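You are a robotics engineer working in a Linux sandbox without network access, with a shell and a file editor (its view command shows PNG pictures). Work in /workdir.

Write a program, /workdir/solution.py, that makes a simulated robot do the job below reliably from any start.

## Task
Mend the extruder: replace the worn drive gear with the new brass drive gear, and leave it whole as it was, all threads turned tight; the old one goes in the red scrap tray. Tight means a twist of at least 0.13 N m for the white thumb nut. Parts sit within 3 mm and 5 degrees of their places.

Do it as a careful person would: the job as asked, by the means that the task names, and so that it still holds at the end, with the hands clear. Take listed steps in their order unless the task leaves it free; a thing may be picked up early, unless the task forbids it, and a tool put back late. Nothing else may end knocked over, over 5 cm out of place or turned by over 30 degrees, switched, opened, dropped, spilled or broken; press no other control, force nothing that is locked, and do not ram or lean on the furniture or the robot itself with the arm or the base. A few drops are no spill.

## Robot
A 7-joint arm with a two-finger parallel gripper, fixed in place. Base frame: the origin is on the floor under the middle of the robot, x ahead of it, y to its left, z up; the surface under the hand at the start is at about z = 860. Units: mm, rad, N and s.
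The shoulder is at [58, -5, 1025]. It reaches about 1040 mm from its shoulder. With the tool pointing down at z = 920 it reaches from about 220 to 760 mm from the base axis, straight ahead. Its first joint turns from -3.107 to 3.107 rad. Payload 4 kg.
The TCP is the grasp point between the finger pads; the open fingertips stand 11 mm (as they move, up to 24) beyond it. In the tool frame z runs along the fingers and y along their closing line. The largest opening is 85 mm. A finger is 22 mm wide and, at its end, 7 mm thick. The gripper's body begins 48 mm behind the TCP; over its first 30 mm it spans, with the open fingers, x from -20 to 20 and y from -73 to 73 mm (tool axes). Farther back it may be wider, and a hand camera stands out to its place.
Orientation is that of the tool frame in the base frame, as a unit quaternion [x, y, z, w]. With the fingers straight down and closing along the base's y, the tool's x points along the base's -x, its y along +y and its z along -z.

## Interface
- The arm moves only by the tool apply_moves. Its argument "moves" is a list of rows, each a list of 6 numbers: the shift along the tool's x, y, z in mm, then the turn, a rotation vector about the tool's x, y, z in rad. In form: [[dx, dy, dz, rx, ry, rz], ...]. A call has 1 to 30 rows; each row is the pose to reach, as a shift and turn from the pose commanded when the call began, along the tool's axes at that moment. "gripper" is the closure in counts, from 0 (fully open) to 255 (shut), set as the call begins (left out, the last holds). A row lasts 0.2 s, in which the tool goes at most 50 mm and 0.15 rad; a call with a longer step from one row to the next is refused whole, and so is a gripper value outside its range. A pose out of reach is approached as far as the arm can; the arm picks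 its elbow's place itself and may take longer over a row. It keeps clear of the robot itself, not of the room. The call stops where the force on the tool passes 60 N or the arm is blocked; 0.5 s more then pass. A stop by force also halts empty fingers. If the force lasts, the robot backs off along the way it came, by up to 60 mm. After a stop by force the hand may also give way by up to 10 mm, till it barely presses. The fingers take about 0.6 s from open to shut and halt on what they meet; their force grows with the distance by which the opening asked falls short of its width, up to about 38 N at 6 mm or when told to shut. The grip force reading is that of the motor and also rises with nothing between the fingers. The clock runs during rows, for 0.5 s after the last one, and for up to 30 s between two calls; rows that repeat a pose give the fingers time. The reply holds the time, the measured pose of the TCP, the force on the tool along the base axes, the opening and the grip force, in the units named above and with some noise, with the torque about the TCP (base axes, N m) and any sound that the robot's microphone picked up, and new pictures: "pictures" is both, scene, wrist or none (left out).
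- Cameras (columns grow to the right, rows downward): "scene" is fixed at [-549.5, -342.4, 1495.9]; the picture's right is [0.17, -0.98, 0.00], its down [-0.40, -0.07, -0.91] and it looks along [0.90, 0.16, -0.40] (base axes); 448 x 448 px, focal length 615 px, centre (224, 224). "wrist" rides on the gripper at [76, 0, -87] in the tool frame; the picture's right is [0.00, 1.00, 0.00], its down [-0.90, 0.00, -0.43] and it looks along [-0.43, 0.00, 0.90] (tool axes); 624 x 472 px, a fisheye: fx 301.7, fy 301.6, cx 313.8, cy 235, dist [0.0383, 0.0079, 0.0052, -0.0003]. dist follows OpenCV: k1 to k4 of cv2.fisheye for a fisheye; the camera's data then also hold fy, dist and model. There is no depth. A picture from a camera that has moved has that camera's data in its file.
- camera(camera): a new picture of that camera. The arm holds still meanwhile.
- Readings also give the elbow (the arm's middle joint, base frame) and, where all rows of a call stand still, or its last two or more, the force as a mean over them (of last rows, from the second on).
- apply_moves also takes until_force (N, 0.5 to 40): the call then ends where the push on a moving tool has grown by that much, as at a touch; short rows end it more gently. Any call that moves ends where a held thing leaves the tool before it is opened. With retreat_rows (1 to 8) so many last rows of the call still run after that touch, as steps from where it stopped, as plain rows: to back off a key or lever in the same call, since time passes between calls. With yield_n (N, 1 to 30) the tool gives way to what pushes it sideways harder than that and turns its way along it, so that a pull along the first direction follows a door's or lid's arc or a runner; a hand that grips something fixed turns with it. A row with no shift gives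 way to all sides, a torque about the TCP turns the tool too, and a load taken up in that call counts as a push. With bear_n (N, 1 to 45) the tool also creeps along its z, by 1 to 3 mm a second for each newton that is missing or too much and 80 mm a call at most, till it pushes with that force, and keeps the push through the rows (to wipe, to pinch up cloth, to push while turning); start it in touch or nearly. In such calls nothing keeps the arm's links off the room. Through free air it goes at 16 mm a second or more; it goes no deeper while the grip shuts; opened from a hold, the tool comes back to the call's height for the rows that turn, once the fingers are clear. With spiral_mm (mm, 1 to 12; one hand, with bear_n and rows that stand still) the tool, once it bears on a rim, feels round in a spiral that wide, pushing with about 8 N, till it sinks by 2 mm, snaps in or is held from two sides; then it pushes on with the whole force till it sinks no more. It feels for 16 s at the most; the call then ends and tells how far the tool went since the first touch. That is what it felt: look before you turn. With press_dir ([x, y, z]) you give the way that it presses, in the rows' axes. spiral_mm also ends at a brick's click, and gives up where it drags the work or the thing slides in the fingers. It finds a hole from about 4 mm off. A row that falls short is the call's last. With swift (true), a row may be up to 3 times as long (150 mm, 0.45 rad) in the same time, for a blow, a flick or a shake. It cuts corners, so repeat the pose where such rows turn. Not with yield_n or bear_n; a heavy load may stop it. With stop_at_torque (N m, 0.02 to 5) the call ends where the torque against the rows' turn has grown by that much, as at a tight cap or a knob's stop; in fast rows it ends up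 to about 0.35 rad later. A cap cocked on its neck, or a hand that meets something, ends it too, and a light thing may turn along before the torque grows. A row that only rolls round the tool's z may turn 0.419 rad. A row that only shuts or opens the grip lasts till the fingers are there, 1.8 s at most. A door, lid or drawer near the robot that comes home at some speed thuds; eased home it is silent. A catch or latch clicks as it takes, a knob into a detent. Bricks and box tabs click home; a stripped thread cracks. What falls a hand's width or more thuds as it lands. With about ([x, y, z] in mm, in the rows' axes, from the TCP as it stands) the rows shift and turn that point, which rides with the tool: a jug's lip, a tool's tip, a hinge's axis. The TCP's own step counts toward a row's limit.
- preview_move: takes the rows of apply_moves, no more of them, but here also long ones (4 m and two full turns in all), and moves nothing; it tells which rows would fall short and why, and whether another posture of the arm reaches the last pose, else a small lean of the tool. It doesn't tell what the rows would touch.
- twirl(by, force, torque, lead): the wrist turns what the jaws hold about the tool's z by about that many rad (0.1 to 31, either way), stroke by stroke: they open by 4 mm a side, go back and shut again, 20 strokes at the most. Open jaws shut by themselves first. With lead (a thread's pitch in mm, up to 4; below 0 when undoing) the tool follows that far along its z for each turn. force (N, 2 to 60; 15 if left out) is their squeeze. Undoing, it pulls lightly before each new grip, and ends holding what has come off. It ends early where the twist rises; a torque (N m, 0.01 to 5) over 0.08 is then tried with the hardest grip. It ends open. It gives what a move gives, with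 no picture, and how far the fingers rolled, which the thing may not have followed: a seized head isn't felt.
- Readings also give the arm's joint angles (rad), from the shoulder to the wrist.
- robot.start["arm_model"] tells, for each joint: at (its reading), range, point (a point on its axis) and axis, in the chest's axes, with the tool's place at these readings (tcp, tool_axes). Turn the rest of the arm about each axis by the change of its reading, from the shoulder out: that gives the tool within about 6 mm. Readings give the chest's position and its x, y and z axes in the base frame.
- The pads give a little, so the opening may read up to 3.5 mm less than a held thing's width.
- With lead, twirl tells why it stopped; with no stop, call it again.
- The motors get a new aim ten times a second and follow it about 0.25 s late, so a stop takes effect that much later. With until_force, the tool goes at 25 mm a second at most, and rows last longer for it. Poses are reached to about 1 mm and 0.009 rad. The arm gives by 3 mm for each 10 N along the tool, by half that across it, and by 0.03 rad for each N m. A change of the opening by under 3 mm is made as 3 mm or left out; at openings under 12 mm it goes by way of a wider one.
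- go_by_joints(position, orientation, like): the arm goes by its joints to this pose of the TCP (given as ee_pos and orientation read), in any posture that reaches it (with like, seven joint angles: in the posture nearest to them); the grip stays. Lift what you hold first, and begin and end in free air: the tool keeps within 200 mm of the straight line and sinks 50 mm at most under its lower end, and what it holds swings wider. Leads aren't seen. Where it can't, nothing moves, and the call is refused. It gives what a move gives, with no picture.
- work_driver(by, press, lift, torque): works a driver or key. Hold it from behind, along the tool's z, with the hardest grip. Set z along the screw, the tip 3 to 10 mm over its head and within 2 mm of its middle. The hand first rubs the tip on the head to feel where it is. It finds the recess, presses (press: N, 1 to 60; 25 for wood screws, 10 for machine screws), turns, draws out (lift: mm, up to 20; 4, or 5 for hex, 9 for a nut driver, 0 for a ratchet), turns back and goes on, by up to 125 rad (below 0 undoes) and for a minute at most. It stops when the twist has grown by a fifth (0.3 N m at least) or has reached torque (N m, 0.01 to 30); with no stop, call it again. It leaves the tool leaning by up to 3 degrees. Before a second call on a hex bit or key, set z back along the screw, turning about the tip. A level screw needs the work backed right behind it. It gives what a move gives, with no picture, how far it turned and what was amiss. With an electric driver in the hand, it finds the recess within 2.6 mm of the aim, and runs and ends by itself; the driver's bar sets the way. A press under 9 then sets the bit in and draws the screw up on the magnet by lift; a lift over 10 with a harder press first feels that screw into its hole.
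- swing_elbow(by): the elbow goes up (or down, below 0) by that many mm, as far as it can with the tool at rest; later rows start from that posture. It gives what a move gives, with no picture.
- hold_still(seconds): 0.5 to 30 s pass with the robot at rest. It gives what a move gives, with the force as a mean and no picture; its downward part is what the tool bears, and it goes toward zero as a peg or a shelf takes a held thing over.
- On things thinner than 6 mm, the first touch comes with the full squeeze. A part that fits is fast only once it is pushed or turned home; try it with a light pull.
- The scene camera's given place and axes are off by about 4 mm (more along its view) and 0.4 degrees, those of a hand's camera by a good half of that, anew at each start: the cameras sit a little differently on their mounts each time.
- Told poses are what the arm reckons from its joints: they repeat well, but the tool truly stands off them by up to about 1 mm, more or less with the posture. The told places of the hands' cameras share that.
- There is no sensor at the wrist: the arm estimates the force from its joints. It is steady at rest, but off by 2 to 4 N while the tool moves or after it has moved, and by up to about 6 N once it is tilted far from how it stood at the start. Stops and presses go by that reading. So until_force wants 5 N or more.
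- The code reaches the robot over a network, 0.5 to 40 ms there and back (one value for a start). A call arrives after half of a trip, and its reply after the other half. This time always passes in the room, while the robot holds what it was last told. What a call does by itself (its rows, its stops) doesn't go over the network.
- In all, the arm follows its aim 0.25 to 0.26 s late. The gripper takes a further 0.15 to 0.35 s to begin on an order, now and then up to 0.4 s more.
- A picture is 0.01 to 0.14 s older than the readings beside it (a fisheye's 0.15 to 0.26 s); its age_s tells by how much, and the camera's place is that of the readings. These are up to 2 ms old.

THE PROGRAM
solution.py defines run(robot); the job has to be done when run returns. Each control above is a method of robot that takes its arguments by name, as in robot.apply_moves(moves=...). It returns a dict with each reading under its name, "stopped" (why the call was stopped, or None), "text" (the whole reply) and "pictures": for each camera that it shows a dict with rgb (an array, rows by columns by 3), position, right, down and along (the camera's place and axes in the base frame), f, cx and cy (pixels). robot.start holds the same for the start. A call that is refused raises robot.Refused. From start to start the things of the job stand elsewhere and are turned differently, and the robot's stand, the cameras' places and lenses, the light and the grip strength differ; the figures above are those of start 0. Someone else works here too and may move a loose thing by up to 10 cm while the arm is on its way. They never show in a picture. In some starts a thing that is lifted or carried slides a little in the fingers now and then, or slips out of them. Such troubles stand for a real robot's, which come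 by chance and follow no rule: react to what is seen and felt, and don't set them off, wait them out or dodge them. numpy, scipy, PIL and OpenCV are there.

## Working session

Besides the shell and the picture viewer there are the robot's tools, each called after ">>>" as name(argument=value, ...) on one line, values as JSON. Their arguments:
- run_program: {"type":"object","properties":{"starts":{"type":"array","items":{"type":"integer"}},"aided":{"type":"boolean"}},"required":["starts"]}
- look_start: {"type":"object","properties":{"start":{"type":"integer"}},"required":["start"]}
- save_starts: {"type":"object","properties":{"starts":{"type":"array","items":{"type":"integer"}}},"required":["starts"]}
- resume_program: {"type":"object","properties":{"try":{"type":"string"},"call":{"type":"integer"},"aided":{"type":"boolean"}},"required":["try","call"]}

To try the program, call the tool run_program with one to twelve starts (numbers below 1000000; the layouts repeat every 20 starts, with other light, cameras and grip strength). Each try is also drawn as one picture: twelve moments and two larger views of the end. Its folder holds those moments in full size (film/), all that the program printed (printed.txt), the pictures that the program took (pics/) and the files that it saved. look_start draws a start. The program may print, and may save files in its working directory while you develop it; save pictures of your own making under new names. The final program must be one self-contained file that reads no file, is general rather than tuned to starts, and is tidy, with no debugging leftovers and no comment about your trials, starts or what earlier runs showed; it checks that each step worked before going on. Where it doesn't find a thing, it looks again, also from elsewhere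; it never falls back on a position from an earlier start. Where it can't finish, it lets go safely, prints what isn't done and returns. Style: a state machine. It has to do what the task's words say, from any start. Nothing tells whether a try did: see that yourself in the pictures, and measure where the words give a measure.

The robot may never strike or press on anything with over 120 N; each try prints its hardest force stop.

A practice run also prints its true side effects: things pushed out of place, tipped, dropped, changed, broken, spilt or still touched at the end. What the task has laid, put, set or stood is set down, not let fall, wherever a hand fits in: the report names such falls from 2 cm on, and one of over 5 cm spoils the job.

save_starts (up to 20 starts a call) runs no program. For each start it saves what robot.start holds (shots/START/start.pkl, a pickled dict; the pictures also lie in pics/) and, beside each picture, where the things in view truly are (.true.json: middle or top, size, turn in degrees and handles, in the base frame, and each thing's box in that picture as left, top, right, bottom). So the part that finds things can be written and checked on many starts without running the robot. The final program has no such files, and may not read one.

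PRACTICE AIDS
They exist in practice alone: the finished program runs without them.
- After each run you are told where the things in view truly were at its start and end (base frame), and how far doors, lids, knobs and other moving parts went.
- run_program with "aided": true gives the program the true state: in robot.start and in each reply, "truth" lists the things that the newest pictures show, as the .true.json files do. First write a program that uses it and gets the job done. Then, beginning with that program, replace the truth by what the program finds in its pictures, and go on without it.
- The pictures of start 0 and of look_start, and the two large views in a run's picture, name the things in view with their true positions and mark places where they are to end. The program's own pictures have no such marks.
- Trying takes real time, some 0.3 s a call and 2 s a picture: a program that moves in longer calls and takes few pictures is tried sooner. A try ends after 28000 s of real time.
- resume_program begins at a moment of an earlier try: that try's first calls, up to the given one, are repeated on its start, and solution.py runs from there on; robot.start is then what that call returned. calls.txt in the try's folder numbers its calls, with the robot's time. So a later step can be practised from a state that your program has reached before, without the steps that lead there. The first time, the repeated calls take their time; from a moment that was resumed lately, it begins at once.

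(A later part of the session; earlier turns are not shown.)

View /workdir/v/a.png

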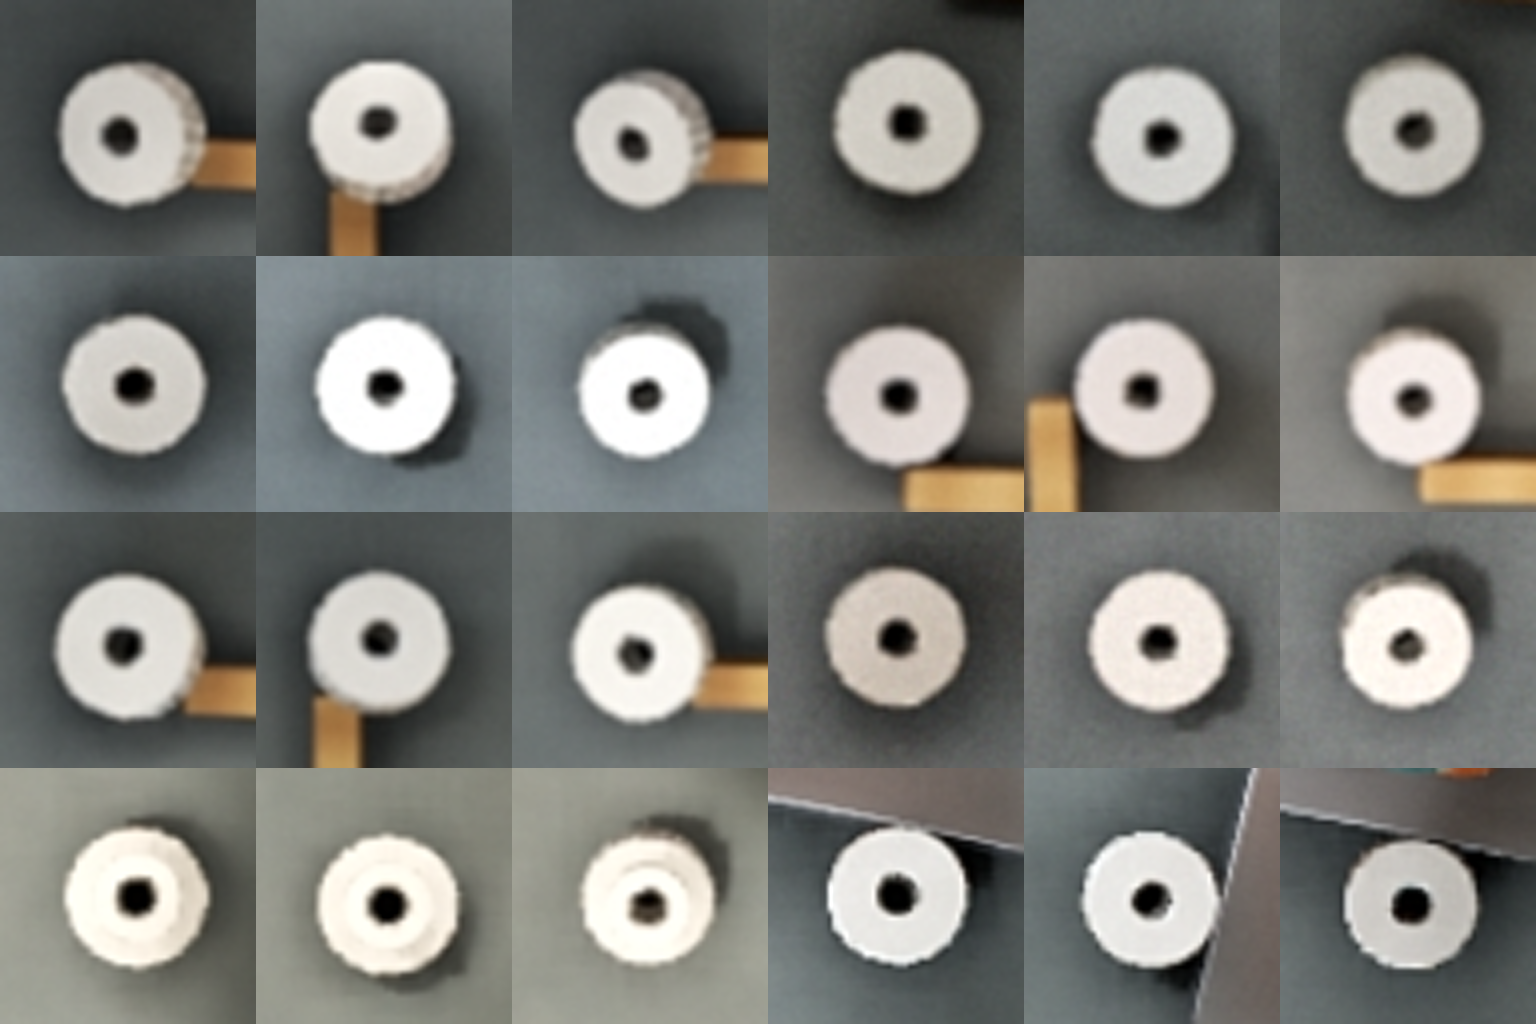

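```bash
cd /workdir && ls && wc -l src/*.py && cat mk.sh && cat src/a_head.py src/b_vision.py
```

```text
an.py
base.py
dbg.py
dev.py
ed.py
lib.py
mk.sh
p1.py
p10.py
p11.py
p2.py
p3.py
p4.py
p5.py
p6.py
p7.py
p8.py
p9.py
pics
runs
shots
show.py
solution.py
src
src_v1
start0
t1.py
t10.py
t11.py
t12.py
t13.py
t2.py
t3.py
t4.py
t5.py
t6.py
t7.py
t8.py
t9.py
tl.py
truth.py
v
vis.py
   25 src/a_head.py
  302 src/b_vision.py
  128 src/c_find.py
  162 src/d_arm.py
  186 src/e_1scene.py
  486 src/e_2job.py
   34 src/z_dev.py
 1323 total
#!/bin/bash
# usage: mk.sh probe.py
cd /workdir
cat src/a_head.py src/b_vision.py $(ls src/c_*.py 2>/dev/null) src/d_arm.py $(ls src/e_*.py 2>/dev/null) > lib.py
if [ -n "$1" ]; then cat lib.py src/z_dev.py $1 > solution.py; else cp lib.py solution.py; fi
python3 -c "import ast;ast.parse(open('solution.py').read())"
"""Mend the extruder: swap its worn drive gear for the brass one.

Lengths are in mm, angles in rad, forces in N. A pose is [x, y, z, yaw] in the base frame, z being
the height of the thing's top face.
"""
from collections import Counter
from contextlib import suppress
from enum import Enum

import cv2
import numpy as np
from scipy import ndimage
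from scipy.optimize import least_squares
from scipy.spatial import cKDTree
from scipy.spatial.transform import Rotation

# Heights of the bench and of the kit's faces over it.
BENCH = 860.0
MAT_TOP = BENCH + 9
TRAY_FLOOR, TRAY_RIM = MAT_TOP + 4, MAT_TOP + 24
BASE_TOP, PLATE_TOP = MAT_TOP + 12, MAT_TOP + 54
GEAR_TOP, COVER_TOP, STUD_TOP, NUT_TOP = PLATE_TOP + 16, PLATE_TOP + 26, PLATE_TOP + 37, PLATE_TOP + 39
# Places along the extruder's plate, from its middle.
STUD_X, SHAFT_X, IDLER_X = 36.0, 10.0, 12.5

# ---------------------------------------------------------------- geometry

UP = np.array([0.0, 0.0, 1.0])
FINGERS_DOWN = Rotation.from_quat([0, 1, 0, 0])


def heading(angle):
    angle = np.asarray(angle, float)
    return np.stack([np.cos(angle), np.sin(angle), np.zeros_like(angle)], -1)


def wrap(angle, period=2 * np.pi):
    return (angle + period / 2) % period - period / 2


def turned(points, yaw):
    c, s = np.cos(yaw), np.sin(yaw)
    return np.asarray(points, float) @ np.array([[c, s, 0], [-s, c, 0], [0, 0, 1]])


def tilted(points, tilt):
    """Points turned about y, so that what was above the origin leans toward x."""
    return Rotation.from_euler("y", tilt).apply(points)


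def outward(pose, points):
    """Points of a thing's own frame in the base frame."""
    return pose[:3] + turned(points, pose[3])


def inward(pose, points):
    """Points of the base frame in a thing's own frame."""
    return turned(np.asarray(points, float) - pose[:3], -pose[3])


def apart(a, b):
    return float(np.hypot(a[0] - b[0], a[1] - b[1]))


def box_distance(points, half_x, half_y):
    """Level distance of points from a rectangle about the origin, below 0 inside it."""
    dx, dy = np.abs(points[..., 0]) - half_x, np.abs(points[..., 1]) - half_y
    return np.hypot(np.maximum(dx, 0), np.maximum(dy, 0)) + np.minimum(np.maximum(dx, dy), 0)


# ---------------------------------------------------------------- the outlines of the parts

# A tone is the way the colour changes from outside an edge to inside it.
ANY = np.zeros(3)
LIGHT = np.full(3, 1 / 3)
TEAL = np.array([-0.8, 0.45, 0.35])
ORANGE = np.array([0.8, -0.2, -0.6])
RED = np.array([0.8, -0.6, -0.2])
NEAR, FAR, ALL = 1, -1, 0


def ring(radius, x=0.0):
    count = 64 if radius > 6 else 32
    normals = heading(np.arange(count) * 2 * np.pi / count)
    return radius * normals + [x, 0, 0], normals


def rounded(length, width, corner, step=2.0):
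    points, normals = [], []
    half = np.array([length / 2 - corner, width / 2 - corner])
    for quarter in range(4):
        yaw = quarter * np.pi / 2
        a, b = half if quarter % 2 == 0 else half[::-1]
        along = np.linspace(-b, b, max(2, int(2 * b / step)))
        side = np.stack([np.full_like(along, a + corner), along, 0 * along], 1)
        arc = heading(np.linspace(0, np.pi / 2, int(1.6 * corner / step) + 2)[1:-1])
        points += [turned(side, yaw), turned(corner * arc + [a, b, 0], yaw)]
        normals += [np.tile(heading(yaw), (len(along), 1)), turned(arc, yaw)]
    return np.vstack(points), np.vstack(normals)


class Shape:
    """Level edges of a thing. Each loop: outline, height, the side that shows it, tone."""

    def __init__(self, *loops):
        counts = [len(loop[0][0]) for loop in loops]
        self.points = np.vstack([loop[0][0] + loop[1] * UP for loop in loops])
        self.normals = np.vstack([loop[0][1] for loop in loops])
        self.side = np.repeat([loop[2] for loop in loops], counts)
        self.tone = np.repeat([loop[3] for loop in loops], counts, axis=0)

    def seen_from(self, eye):
        """For each bit of edge that shows: its point, its direction, its outward normal, its tone."""
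        sight = eye - self.points
        facing = np.sum(sight * self.normals, 1) / np.linalg.norm(sight, axis=1)
        shown = np.where(self.side == NEAR, facing > 0.05, (self.side == ALL) | (facing <= 0.05))
        return np.stack([self.points, np.cross(UP, self.normals), self.normals, self.tone], 1)[shown]


class Drum:
    """Edges of a round part that is tilted toward x; its hub, if it has one, is its lower end."""

    def __init__(self, tilt, middle_z, radius, length, bore, hub_radius=0.0, hub_length=0.0):
        self.tilt, self.middle = tilt, middle_z * UP
        self.bore, self.half = bore, length / 2
        self.pieces = [(radius, -length / 2, length / 2)]
        self.hub = [(hub_radius, -length / 2 - hub_length, -length / 2)] if hub_length else []

    def seen_from(self, eye):
        eye = tilted(eye - self.middle, -self.tilt)
        pieces = self.pieces + (self.hub if eye[2] < 0.15 * np.linalg.norm(eye) else [])
        across = np.cross(UP, eye) / np.hypot(eye[0], eye[1])
        bits = []
        for radius, bottom, top in pieces:
            bits += [(side * radius * across + z * UP, UP, side * across)
                     for z in np.arange(bottom + 0.5, top) for side in (-1, 1)]
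            for z, face in ((bottom, -1), (top, 1))[:1 + (top > 0)]:
                bits += [(point + z * UP, np.cross(UP, normal), normal) for point, normal in zip(*ring(radius))
                         if face * (eye[2] - z) > 0 or normal @ eye > radius]
        if abs(eye[2]) > 0.3 * np.linalg.norm(eye):
            z = self.half if eye[2] > 0 else pieces[-1][1]
            bits += [(point + z * UP, np.cross(UP, normal), normal) for point, normal in zip(*ring(self.bore))]
        bits = tilted(np.reshape(bits, (-1, 3)), self.tilt).reshape(-1, 3, 3)
        return np.stack([bits[:, 0] + self.middle, bits[:, 1], bits[:, 2], 0 * bits[:, 0]], 1)


NUT_SHAPE = Shape((ring(11.6), 0, FAR, LIGHT), (ring(11.6), 0, NEAR, ANY),
                  (ring(11.6), -8, NEAR, LIGHT), (ring(3.3), 0, ALL, -LIGHT))
GEAR_SHAPE = Shape((ring(9.8), 0, ALL, ANY), (ring(3.1), 0, ALL, ANY))
COVER_SHAPE = Shape((rounded(94, 34, 9), 0, FAR, TEAL), (rounded(94, 34, 9), -7.5, NEAR, TEAL),
                    (ring(3.5, -STUD_X), 0, ALL, -TEAL), (ring(3.5, STUD_X), 0, ALL, -TEAL))
PLATE_SHAPE = Shape((rounded(94, 46, 6), 0, FAR, ORANGE), (rounded(94, 46, 6), -6.7, NEAR, ORANGE))
TRAY_SHAPE = Shape((rounded(90, 75, 2, 3), 0, FAR, RED), (rounded(90, 75, 2, 3), -24, NEAR, RED))
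MAT_SHAPE = Shape((rounded(548, 168, 4, 6), 0, ALL, -ORANGE))


# ---------------------------------------------------------------- pictures

class View:
    """A picture of the wrist camera, with the camera's mount error taken out."""

    def __init__(self, picture, mount, tcp, turn, opening):
        self.rgb = picture["rgb"].astype(np.float32)
        self.told_axes = np.array([picture[k] for k in ("right", "down", "along")], float)
        self.told_place = np.array(picture["position"], float)
        self.focal = np.array([picture["f"], picture["fy"]], float)
        self.centre = np.array([picture["cx"], picture["cy"]], float)
        self.dist = np.array(picture["dist"], float)
        self.tcp, self.turn = tcp, turn
        self.correct(mount)
        self.mask_hand(opening)

    def correct(self, mount):
        self.axes = Rotation.from_rotvec(mount[3:]).as_matrix() @ self.told_axes
        self.place = self.told_place + mount[:3] @ self.told_axes

    def project(self, points):
        q = (np.asarray(points, float) - self.place) @ self.axes.T
        off_axis = np.hypot(q[..., 0], q[..., 1]) + 1e-9
        angle = np.minimum(np.arctan2(off_axis, q[..., 2]), 1.6)
        bent = angle * np.polyval([*self.dist[::-1], 1.0], angle * angle)
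        return q[..., :2] * (bent / off_axis)[..., None] * self.focal + self.centre

    def mask_hand(self, opening):
        """Mark the pixels that show the room, not the hand or the lens's dark corners."""
        v, u = np.indices(self.rgb.shape[:2])
        self.clear = (np.hypot(u - self.centre[0], v - self.centre[1]) < 1.15 * self.focal[0]).astype(np.uint8)
        self.clear[:2], self.clear[-2:], self.clear[:, :2], self.clear[:, -2:] = 0, 0, 0, 0
        pad, tip = opening / 2 - 0.8, fingertip(opening) + 0.5
        # Each block runs between two sections: half its width in x, its span in y, its z.
        blocks = [((12, pad, pad + 9.5, tip), (12, pad, pad + 9.5, tip - 38)),
                  ((9, pad + 4, pad + 11, tip - 10), (14, pad + 2, pad + 24, tip - 42)),
                  ((20, pad + 1, pad + 14, tip - 48), (20, 7, 22, -75)),
                  ((14, pad + 8, pad + 32, tip - 44), (14, 35, 78, -65)),
                  ((14, 0, 28, -47), (30, 0, 45, -85))]
        for block in blocks:
            for side in (-1, 1):
                corners = [(x, side * y, z) for half, y0, y1, z in np.linspace(*block, 5)
                           for x in (-half, half) for y in (y0, y1)]
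                self.mask(self.tcp + self.turn.apply(corners))

    def mask(self, points):
        """Leave out the pixels that a solid round these points hides."""
        hull = cv2.convexHull(np.round(self.project(points)).astype(np.int32))
        cv2.fillConvexPoly(self.clear, hull, 0)
        cv2.polylines(self.clear, [hull], True, 0, 2)

    def sample(self, pixels, image=None, mode=cv2.INTER_CUBIC):
        pixels = np.asarray(pixels, np.float32)
        grid = pixels.reshape(-1, pixels.shape[-2], 2)
        values = cv2.remap(self.rgb if image is None else image, grid, None, mode)
        return values.reshape(pixels.shape[:-1] + values.shape[2:])

    def shows(self, points):
        return self.sample(self.project(points), self.clear, cv2.INTER_NEAREST) > 0

    def colours(self, points):
        return self.sample(self.project(points))

    def edges(self, points, directions, normals, tones, reach):
        """The strongest edge within reach pixels of each point: its pixel, normal and weight."""
        pixels = self.project(points)
        tangent = self.project(points + 0.1 * directions) - pixels
        across = np.stack([tangent[:, 1], -tangent[:, 0]], 1)
        across /= np.linalg.norm(across, axis=1)[:, None]
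        across *= np.sign(np.sum(across * (self.project(points + 0.1 * normals) - pixels), 1))[:, None]
        steps = np.arange(-reach - 1, reach + 1.01, 0.25)
        profile = self.sample(pixels[:, None] + steps[None, :, None] * across[:, None])
        change = profile[:, :-8] - profile[:, 8:]
        strength = np.where(tones.any(1)[:, None], np.sum(change * tones[:, None], 2),
                            np.sqrt(np.mean(change ** 2, 2)))
        peak = np.argmax(strength[:, 1:-1], 1) + 1
        before, at, after = (strength[np.arange(len(peak)), peak + k] for k in (-1, 0, 1))
        between = np.clip(0.5 * (before - after) / np.minimum(before - 2 * at + after, -1e-6), -1, 1)
        found = pixels + (steps[4:-4][peak] + 0.25 * between)[:, None] * across
        return found, across, np.clip(at / 24, 0, 1) * ((at >= before) & (at >= after) & (at > 4))


class Match:
    """The edges of a picture that go with a shape at a pose."""

    def __init__(self, view, shape, pose, reach):
        bits = shape.seen_from(inward(pose, view.place))
        shown = view.shows(outward(pose, bits[:, 0]))
        self.view, self.in_sight = view, shown.mean()
        self.points, directions, normals, tones = np.swapaxes(bits[shown], 0, 1)
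        if shown.any():
            self.found, self.across, self.weight = view.edges(
                outward(pose, self.points), turned(directions, pose[3]), turned(normals, pose[3]), tones, reach)
        else:
            self.found, self.across, self.weight = np.zeros((0, 2)), np.zeros((0, 2)), np.zeros(0)

    def misfit(self, pose):
        return np.sum((self.view.project(outward(pose, self.points)) - self.found) * self.across, 1)

    def agrees(self, pose):
        return (self.weight > 0.25) & (np.abs(self.misfit(pose)) < 0.9)


# The ways in which a fit may move a pose.
SLIDING = np.array([[1, 0, 0, 0], [0, 1, 0, 0.0]])
TURNING = np.array([[1, 0, 0, 0], [0, 1, 0, 0], [0, 0, 0, 0.025]])
SINKING = np.array([[0, 0, 1, 0.0]])


def fit(views, shape, pose, ways=TURNING, first_reach=8):
    """Move a pose till the shape lies on the pictures' edges; also gives the share that agrees."""
    pose = np.array(pose, float)
    for reach in [reach for reach in (12, 8, 5, 3, 2, 1.5) if reach <= first_reach]:
        matches = [Match(view, shape, pose, reach) for view in views]
        if sum(m.in_sight for m in matches) < 0.25:
            return pose, 0.0

        def misfit(x):
            return np.concatenate([m.weight * m.misfit(pose + x @ ways) for m in matches] + [0.02 * x])

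        pose = pose + least_squares(misfit, np.zeros(len(ways)), loss="cauchy", f_scale=0.25 * reach).x @ ways
    return pose, float(np.mean(np.concatenate([m.agrees(pose) for m in matches])))


def best_fit(views, shape, starts, ways):
    """The best of the fits from several poses, each tried with a wide and a narrow search for edges."""
    return max((fit(views, shape, start, ways, reach) for start in starts for reach in (8, 3)), key=lambda f: f[1])


def solve_mount(views, body):
    """The camera's mount error and the extruder's pose, from views all round the closed extruder."""
    shapes = (NUT_SHAPE, NUT_SHAPE, COVER_SHAPE)

    def poses(x):
        now = body + [x[6], x[7], 0, x[8]]
        nuts = [np.r_[outward(now, [side * STUD_X, 0, NUT_TOP - PLATE_TOP]), 0] for side in (-1, 1)]
        return nuts + [now + [x[9], x[10], COVER_TOP - PLATE_TOP, x[11]]]

    def misfit(x, spread):
        for view in views:
            view.correct(x[:6])
        now = poses(x)
        errors = np.concatenate([m.weight * m.misfit(now[k]) for k, m in matches])
        return np.r_[np.sign(errors) * spread * np.sqrt(np.log1p((errors / spread) ** 2)), priors * x / scale]

    scale = np.array([2.5, 2.5, 2.5, 0.005, 0.005, 0.005, 1, 1, 0.02, 1, 1, 0.02])
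    priors = np.array([1, 1, 1, 3, 3, 3, 0, 0, 0, 1, 1, 1.0])
    x = np.zeros(12)
    for view in views:
        view.correct(x[:6])
    for reach in (10, 7, 5, 3, 2, 2):
        matches = [(k, Match(view, shapes[k], pose, reach)) for view in views for k, pose in enumerate(poses(x))]
        x = least_squares(misfit, x, args=(0.25 * reach,), x_scale=scale).x
        misfit(x, 1.0)
    share = np.mean(np.concatenate([m.agrees(poses(x)[k]) for k, m in matches]))
    return x[:6], body + [x[6], x[7], 0, x[8]], float(share)


def fingertip(opening):
    """How far the fingertips stand beyond the TCP."""
    return float(np.sqrt(57.0 ** 2 - (opening / 2 - 5.5) ** 2) - 33.0)


def hexagon_yaw(view, pose):
    """Direction of a corner of a gear's dark hexagonal bore, and how clearly it shows."""
    angles = np.arange(120) * np.pi / 60
    points = pose[:3] + np.linspace(2.6, 3.6, 6)[:, None, None] * heading(angles)
    light = view.colours(points).mean(axis=(0, 2))
    wave = np.mean(-light * np.exp(6j * angles))
    return float(np.angle(wave) / 6), float(abs(wave) / (light.mean() + 1e-6))
```

```bash
cd /workdir && cat src/c_find.py src/d_arm.py
```

```text
# ---------------------------------------------------------------- finding things

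def ramp(value, low, high):
    return np.clip((value - low) / (high - low), 0, 1)


def woodlessness(r, g, b):
    return 1 - ramp((r - b) / r, 0.04, 0.2) * (1 - ramp((r - g) / r, 0.28, 0.42))


def tealness(r, g, b):
    return ramp((np.minimum(g, 1.2 * b) - r) / g, 0.2, 0.45)


def orangeness(r, g, b):
    return ramp((r - g) / r, 0.2, 0.35) * ramp((g - b) / g, 0.2, 0.4)


def redness(r, g, b):
    return ramp((r - g) / r, 0.35, 0.55) * (1 - ramp((g - b) / r, 0.12, 0.22))


def brassiness(r, g, b):
    return ramp((g - b) / g, 0.15, 0.42) * (1 - ramp((r - g) / r, 0.33, 0.45))


def whiteness(r, g, b):
    return np.log(np.minimum(np.minimum(r, g), b))


def darkness(r, g, b):
    return -np.log(np.maximum(np.maximum(r, g), b))


def tint_at(view, tint, points):
    return tint(*np.moveaxis(np.maximum(view.colours(points), 0) + 4, -1, 0))


class Kind:
    """How a thing looks: its edges, its size, and a tint that is stronger on it than round it."""

    def __init__(self, shape, length, width, corner, height, tint, contrast):
        self.shape, self.tint, self.contrast = shape, tint, contrast
        self.length, self.width, self.corner, self.height = length, width, corner, height
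        self.round = length == width
        self.ways = SLIDING if self.round else TURNING
        self.cell = float(np.clip(width / 20, 1.5, 4))
        self.band = 4 * self.cell
        count = int((np.hypot(length, width) / 2 + self.band) / self.cell)
        self.patch = grid_about((0, 0, 0), count * self.cell, self.cell)

    def distance(self, points):
        return box_distance(points, self.length / 2 - self.corner, self.width / 2 - self.corner) - self.corner

    def zones(self, yaw=0.0):
        """The patch's points on the thing's top face, and those in a band round it."""
        distance = self.distance(turned(self.patch, -yaw))
        bore = self.round & (distance < 4 - self.corner)
        return (distance < -0.5) & ~bore, (distance > 1) & (distance < self.band)

    def stands_out(self, views, pose):
        points = outward(pose, self.patch)
        means = []
        for zone in self.zones():
            values = np.concatenate([tint_at(v, self.tint, points)[zone & v.shows(points)] for v in views])
            if len(values) < 0.3 * zone.sum():
                return False
            means.append(values.mean())
        return means[0] - means[1] > self.contrast

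    def solid(self, pose):
        """Points round the thing's top and bottom, with a little to spare."""
        outline = rounded(self.length + 2, self.width + 2, self.corner + 1, 6)[0]
        return outward(pose, np.vstack([outline, outline - self.height * UP]))

    def best(self, views, guesses):
        """The exact pose of such a thing at one of the guesses, likest and nearest to the first; or None."""
        fits = [best_fit(views, self.shape, [guess], self.ways) for guess in guesses]
        fits.sort(key=lambda f: apart(f[0], guesses[0]) / 150 - f[1])
        return next((pose for pose, share in fits if share > 0.55 and self.stands_out(views, pose)), None)

    def guesses(self, views, centre, reach, allowed=None, count=5):
        """Poses at the height of centre where the tint has the thing's outline, best first."""
        tops = grid_about(centre, reach, self.cell)
        points = tops - self.height / 2 * UP
        shown = np.array([view.shows(points) for view in views], np.float32)
        seen = shown.max(0)
        tint = sum(s * tint_at(v, self.tint, points) for s, v in zip(shown, views)) / np.maximum(shown.sum(0), 1)
        best, best_yaw = np.full(seen.shape, -9.0), np.zeros(seen.shape)
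        for yaw in [0.0] if self.round else np.arange(0, np.pi, 5 * self.cell / self.length):
            means = []
            for zone in self.zones(yaw):
                kernel = zone.astype(np.float32) / zone.sum()
                share = cv2.filter2D(seen, -1, kernel, borderType=cv2.BORDER_CONSTANT)
                total = cv2.filter2D(tint.astype(np.float32), -1, kernel, borderType=cv2.BORDER_CONSTANT)
                means.append(np.where(share > 0.55, total / np.maximum(share, 0.1), np.nan))
            score = np.nan_to_num(means[0] - means[1], nan=-9.0)
            best_yaw[score > best] = yaw
            best = np.maximum(best, score)
        if allowed is not None:
            best[~allowed(tops)] = -9.0
        peaks = (best == ndimage.maximum_filter(best, int(0.6 * self.width / self.cell))) & (best > self.contrast)
        order = np.argsort(-best[peaks])[:count]
        return [np.r_[point, yaw] for point, yaw in zip(tops[peaks][order], best_yaw[peaks][order])]

    def find(self, views, near, reach, allowed=None):
        """The pose of such a thing within reach of a pose, at its height and turned most like it."""
        pose = self.best(views, [near] + self.guesses(views, near, reach + self.length, allowed))
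        if pose is not None:
            pose[3] = near[3] + wrap(pose[3] - near[3], np.pi)
        return pose


def grid_about(centre, reach, cell):
    steps = np.arange(-round(reach / cell), round(reach / cell) + 1) * cell
    x, y = np.meshgrid(centre[0] + steps, centre[1] + steps)
    return np.stack([x, y, np.full_like(x, centre[2])], -1)


MAT = Kind(MAT_SHAPE, 548, 168, 4, 0, woodlessness, 0.45)
TRAY = Kind(TRAY_SHAPE, 90, 75, 2, 24, redness, 0.4)
PLATE = Kind(PLATE_SHAPE, 94, 46, 6, 8, orangeness, 0.3)
COVER = Kind(COVER_SHAPE, 94, 34, 9, 8, tealness, 0.3)
NUT = Kind(NUT_SHAPE, 23, 23, 11.5, 13, whiteness, 0.15)
BRASS_GEAR = Kind(GEAR_SHAPE, 20, 20, 10, 16, brassiness, 0.15)
WORN_GEAR = Kind(GEAR_SHAPE, 20, 20, 10, 16, darkness, 0.1)


# ---------------------------------------------------------------- the arm

SHOULDER = np.array([60.0, 0.0, 1025.0])
WRIST_BACK = 310.0


class Trouble(Exception):
    """A step didn't work."""


class Unclear(Trouble):
    """The held part doesn't look as it should."""


class Dropped(Trouble):
    """The held part has left the fingers."""


def hand_turn(yaw, tilt=0.0):
    return Rotation.from_euler("ZY", [yaw, tilt]) * FINGERS_DOWN


def counts(opening):
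    return int(round(np.interp(opening, [0, 18.1, 27.9, 45.1, 65.1, 85.3], [255, 200, 170, 120, 60, 0])))


def at_height(point, z):
    return np.array([point[0], point[1], z], float)


def spare_reach(place):
    """How much farther out the arm could hold the TCP, with the fingers down."""
    offset = np.asarray(place)[..., :3] - SHOULDER
    return np.sqrt(730.0 ** 2 - (offset[..., 2] + WRIST_BACK) ** 2) - np.hypot(offset[..., 0], offset[..., 1])


def azimuth(place):
    return np.arctan2(place[..., 1] - SHOULDER[1], place[..., 0] - SHOULDER[0])


def within_reach(place):
    return place[:3] + min(spare_reach(place), 0) * heading(azimuth(place))


def wrist_angle(yaw, place):
    """How far a yaw of the hand at a place is from the middle of the wrist's range."""
    return wrap(yaw - azimuth(place) + np.pi)


class Arm:
    """Works with the fingers down, or tilted toward its yaw; its camera is on the opposite side."""

    def __init__(self, robot):
        self.robot = robot
        self.mount = np.zeros(6)
        self.held_width = None
        self.read(robot.start)

    def read(self, reply):
        self.place = np.array(reply["ee_pos"], float)
        self.turn = Rotation.from_quat(reply["orientation"])
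        self.yaw, self.tilt, _ = (self.turn * FINGERS_DOWN.inv()).as_euler("ZYX").tolist()
        self.pose = np.r_[self.place, self.yaw]
        self.opening = float(reply["grip_width"])
        self.twist = float(reply["ft_torque"][2])
        self.wrist = float(reply["joint angles"][6])
        if self.held_width and self.opening < self.held_width - 6:
            self.held_width = None
            raise Dropped("it slipped out of the fingers")
        return reply

    def send(self, rows, **options):
        """Run rows; true if something stopped them."""
        rows = [[float(value) for value in row] for row in rows]
        return bool(self.read(self.robot.apply_moves(moves=rows, **options))["stopped"])

    def row(self, place, yaw, tilt):
        back = self.turn.inv()
        return np.r_[back.apply(place - self.place), (back * hand_turn(yaw, tilt)).as_rotvec()]

    def roll_to(self, yaw, place):
        """The roll that leads to a yaw at a place without passing the wrist's limit."""
        short = wrap(yaw - self.yaw)
        wanted = wrist_angle(yaw, place) - self.wrist
        return short + 2 * np.pi * round((wanted - short) / (2 * np.pi))

    def path(self, place, yaw, tilt):
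        """Poses along the straight way to a pose, a row apart."""
        roll = 0.0 if yaw is None else self.roll_to(yaw, place)
        count = int(np.ceil(max(np.linalg.norm(place - self.place) / 35, np.hypot(roll, tilt - self.tilt) / 0.13, 1)))
        return np.linspace([*self.pose, self.tilt], [*place, self.yaw + roll, tilt], count + 1)[1:]

    def go(self, place, yaw=None, tilt=0.0, **options):
        """A straight move through free air."""
        place = np.array(place[:3], float)
        path = self.path(place, yaw, tilt)
        for done in range(0, len(path), 30):
            if self.send([self.row(p[:3], p[3], p[4]) for p in path[done:done + 30]], **options):
                raise Trouble("the arm was stopped on its way")
        if np.linalg.norm(self.place - place) > 5 or abs(wrap(self.yaw - path[-1, 3])) + abs(self.tilt - tilt) > 0.1:
            raise Trouble("the arm fell short of its aim")

    def settle(self, place, yaw, tilt=0.0):
        """Go to a pose and take out most of what the joints' friction leaves."""
        self.go(place, yaw, tilt)
        for _ in range(3):
            if apart(self.place, place) < 0.45 and abs(wrap(self.yaw - yaw)) < 0.01:
                break
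            self.send([0.6 * self.row(place[:3], yaw, tilt)])

    def shift(self, heights, **options):
        """Straight up or down through these heights over the present one."""
        return self.send([np.r_[self.turn.inv().apply(height * UP), 0, 0, 0] for height in heights], **options)

    def rise_to(self, z):
        if z > self.place[2] + 1:
            height = z - self.place[2]
            self.shift(np.linspace(0, height, int(height / 25) + 2)[1:])
        if self.place[2] < z - 5:
            raise Trouble("the arm can't rise here")

    def feel_to(self, z, force=6.0):
        """Creep up or down to a height, or till something resists; true if something did."""
        for _ in range(3):
            before = self.place[2]
            count = int(np.clip(np.ceil(abs(z - before) / 1.8), 1, 30))
            if not self.shift(np.linspace(0, z - before, count + 1)[1:], until_force=force):
                return False
            if abs(self.place[2] - before) < 1.5 or abs(self.place[2] - z) < 6:
                break
        return True

    def roll(self, angles, **options):
        """Turn clockwise, as seen from above, through these angles."""
        return self.send([[0, 0, 0, 0, 0, angle] for angle in angles], **options)

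    def open(self, opening):
        self.held_width = None
        self.send([np.zeros(6)], gripper=counts(opening))

    def grip(self, width):
        self.send([np.zeros(6)], gripper=255)
        if abs(self.opening - width) > 2.5:
            raise Trouble("the fingers didn't close on it")
        self.held_width = width

    def twirl(self, **options):
        self.held_width = None
        return self.read(self.robot.twirl(**options))["text"]

    def swing_to(self, place, yaw):
        """Go by the joints, into a posture with the elbow up and the wrist free to turn."""
        like = [azimuth(place), 0.2, 0.0, 1.3, 0.0, 1.6, wrist_angle(yaw, place)]
        self.read(self.robot.go_by_joints(position=place.tolist(), like=[float(q) for q in like],
                                          orientation=hand_turn(yaw).as_quat().tolist()))

    def look(self):
        self.read(self.robot.hold_still(seconds=0.5))
        picture = self.robot.camera(camera="wrist")["pictures"]["wrist"]
        return View(picture, self.mount, self.place, self.turn, self.opening)
```

```bash
cd /workdir && cat src/e_1scene.py
```

```text
# ---------------------------------------------------------------- what stands where

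class Part:
    """A part of the extruder. depth is how far under the TCP its top is held."""

    def __init__(self, name, kind, seat_x, seat_top, depth, mounted=True):
        self.name, self.kind, self.depth = name, kind, depth
        self.seat_x, self.seat_top = seat_x, seat_top
        self.opening = kind.width + 13
        self.mounted = mounted
        self.pose = self.last_seen = None
        self.finished = False

    def lose(self, last_seen):
        self.mounted, self.pose, self.last_seen = False, None, last_seen


def underside(boxes):
    """Points that cover level boxes, each given as x from, x to, half its width in y, z."""
    return np.array([(x, y, z) for x0, x1, half, z in boxes
                     for x in np.linspace(x0, x1, int((x1 - x0) / 9) + 2)
                     for y in np.linspace(-half, half, int(2 * half / 9) + 2)])


def hand_underside(opening):
    half = opening / 2
    return underside([(-11, 11, half + 9, -fingertip(opening)), (-14, 14, half + 24, -8), (-20, 20, half + 34, 18),
                      (-22, 22, 70, 44), (-40, 40, 45, 76), (-105, -40, 45, 68)])


def load_underside(part):
    kind = part.kind
    return underside([(-kind.length / 2, kind.length / 2, kind.width / 2, -part.depth - kind.height)])


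def line_of_sight(part):
    """Points that must be free for the hand's camera to see the held part."""
    near, half = -part.kind.length / 2, part.kind.width / 2
    return np.linspace([(near, y, -part.depth) for y in (-half, 0, half)], [(-76, 0, 87)] * 3, 10)[2:].reshape(-1, 3)


class Scene:
    """The kit as last seen. The board's y points away from the robot, to the leaflet."""

    def __init__(self):
        self.board = self.body = self.tray = None
        self.clutter = np.zeros((0, 3))
        self.nuts = [Part("first thumb nut", NUT, -STUD_X, NUT_TOP, 14.5),
                     Part("second thumb nut", NUT, STUD_X, NUT_TOP, 14.5)]
        self.cover = Part("cover", COVER, 0.0, COVER_TOP, 16.0)
        self.worn = Part("worn gear", WORN_GEAR, 0.0, GEAR_TOP, 11.5)
        self.brass = Part("brass gear", BRASS_GEAR, 0.0, GEAR_TOP, 11.0, mounted=False)
        self.parts = [*self.nuts, self.cover, self.worn, self.brass]

    def due(self):
        """The next part that has to get to its place."""
        return next((part for part in (self.worn, self.brass, self.cover, *self.nuts) if not part.finished), None)

    def on_body(self, x, z, y=0.0):
        return np.r_[at_height(outward(self.body, [x, y, 0]), z), self.body[3]]

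    def on_board(self, x, y, z):
        return np.r_[at_height(outward(self.board, [x, y, 0]), z), self.board[3]]

    def seat(self, part):
        return self.on_body(part.seat_x, part.seat_top)

    def over_board(self, points, margin=0.0):
        return MAT.distance(inward(self.board, points)) < margin

    def blocks(self, without=None):
        """What stands on the bench, as boxes: pose of the top face, half length, half width."""
        yield self.board, 280, 90
        yield self.on_body(0, BASE_TOP), 60, 42
        yield self.on_body(0, PLATE_TOP), 47, 23
        yield self.on_body(0, GEAR_TOP + 3), 9, 58
        yield self.on_body(0, GEAR_TOP + 2), 24, 11
        if self.cover.mounted:
            yield self.seat(self.cover), 47, 17
        for nut in self.nuts:
            half = 11.5 if nut.mounted else 5
            yield self.seat(nut), half, half
        if self.tray is not None:
            yield self.tray - [0, 0, TRAY_RIM - TRAY_FLOOR, 0], 45, 37.5
            for side in (-1, 1):
                yield np.r_[outward(self.tray, [side * 43.5, 0, 0]), self.tray[3]], 1.5, 37.5
                yield np.r_[outward(self.tray, [0, side * 36, 0]), self.tray[3]], 45, 1.5
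        for part in self.parts:
            if part.pose is not None and part is not without:
                yield part.pose, part.kind.length / 2, part.kind.width / 2

    def ground(self, points, margin=0.0, without=None):
        """The height of the highest thing within a margin of each point."""
        behind = inward(self.board, points)[..., 1] + margin - 105
        height = BENCH + np.clip(2.3 * behind, 0, 245)
        for pose, half_x, half_y in self.blocks(without):
            near = box_distance(inward(pose, points), half_x, half_y) < margin
            height = np.where(near, np.maximum(height, pose[2]), height)
        return height

    def lowest(self, places, yaw, points, margin, without=None):
        """The lowest TCP, over each place, at which these points of the hand touch nothing."""
        spread = np.asarray(places)[..., None, :3] + turned(points, yaw)
        return np.max(self.ground(spread, margin, without) - points[:, 2], axis=-1)

    def note_clutter(self, views):
        """Note where none of the views shows bare mat, though no part is known to stand there."""
        points = grid_about(self.board, 290, 3)
        points = points[self.over_board(points, -3) & (self.ground(points, 4) == MAT_TOP)][None]
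        bare = np.zeros(points.shape[1], bool)
        for view in views:
            rgb, shown = view.colours(points)[0] + 4, view.shows(points)[0]
            if shown.sum() > 100:
                ratio = rgb / np.median(rgb[shown], axis=0)
                bare |= shown & (np.ptp(ratio, axis=1) < 0.2 * ratio.max(1)) & (ratio.min(1) < 1.35)
        self.clutter = points[0, ~bare]

    def free_place(self, part, points, turns, reachable):
        """A pose of the hand near the extruder at which the lowest of its points is on bare mat, and all have room."""
        z = MAT_TOP - points[:, 2].min()
        low = points[z + points[:, 2] < MAT_TOP + 10]
        places = grid_about(at_height(self.board, z), 290, 8).reshape(-1, 3)
        places = places[self.over_board(places, -20) & (spare_reach(places + 80 * UP) > 5)]
        costs = np.linalg.norm(places - at_height(self.body, z), axis=1)
        for other in self.parts:
            if other.pose is not None and other is not part:
                costs += 3 * np.maximum(45 - other.kind.distance(inward(other.pose, places)), 0)
        clutter = cKDTree(np.vstack([self.clutter[:, :2], SHOULDER[:2]]))
        for margin in (12, 8, 5):
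            choices = []
            for rank, yaw in enumerate(self.board[3] + np.radians(turns)):
                feet = places[:, None] + turned(low, yaw)
                free = (self.over_board(feet, 8 - margin).all(1) & reachable(places, yaw)
                        & (clutter.query(feet[..., :2])[0].min(1) > margin / 2 + 3))
                free[free] = self.lowest(places[free], yaw, points, margin, part) < z + 0.1
                choices += [(cost + 50 * rank, *place, yaw) for cost, place in zip(costs[free], places[free])]
            if choices:
                return np.array(min(choices)[1:])
        raise Trouble("there is no free place on the mat")

    def parking_place(self, part):
        points = np.vstack([load_underside(part), hand_underside(part.opening), line_of_sight(part)])
        return self.free_place(part, points, (0, -90, 90, 180),
                               lambda places, yaw: np.abs(wrist_angle(yaw, places)) < 2.7)

    def tilting_place(self, part, tilt):
        """A place where the hand can tilt away from the leaflet, with its wrist clear of the shoulder."""
        hand = np.vstack([hand_underside(part.opening), underside([(38, 46, 46, z) for z in range(130, 340, 25)])])
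        points = np.vstack([tilted(hand, tilt), tilted(hand, tilt / 2) + 20 * UP, hand + 20 * UP])

        def reachable(places, yaw):
            wrists = places + turned(tilted(WRIST_BACK * UP, tilt), yaw)
            return (np.linalg.norm(wrists - SHOULDER, axis=1) > 280) & (np.abs(wrist_angle(yaw, places)) < 2.1)

        return self.free_place(part, points, (-90, -60, -120, -30, -150), reachable)

    def grasp_yaw(self, part, yaws):
        """The first of these yaws at which the open hand has room to take the part, else the best."""
        place = part.pose[:3] + part.depth * UP
        hand = hand_underside(part.opening)
        yaws = [yaw for yaw in yaws if abs(wrist_angle(yaw, place)) < 2.8]
        for points, margin in ((np.vstack([hand, line_of_sight(part)]), 5), (hand, 5), (hand, 2), (hand, -1)):
            for yaw in yaws:
                if self.lowest(place, yaw, points, margin, part) < place[2] + 0.5:
                    return yaw
        return min(yaws, key=lambda yaw: self.lowest(place, yaw, hand, -1, part))

    def find_loose(self, part, views, near, reach):
        """Where the part stands upright, on whatever level face is under it."""
        twins = [p for p in self.parts if p is not part and p.kind.shape is part.kind.shape]
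        taken = [self.seat(p) if p.mounted else p.pose for p in twins if p.mounted or p.pose is not None]

        def allowed(tops):
            free = self.over_board(tops, 45) & (np.abs(self.ground(tops, 0, part) - floor) < 0.5)
            for pose in taken:
                free &= np.linalg.norm(tops - pose[:3], axis=-1) > 15
            return free

        for floor in (MAT_TOP, BENCH, TRAY_FLOOR, BASE_TOP, PLATE_TOP, COVER_TOP):
            start = np.r_[near[:2], floor + part.kind.height, near[3]]
            pose = part.kind.find(views, start, reach, allowed)
            if pose is not None and allowed(pose[:3]):
                return pose
        return None
```

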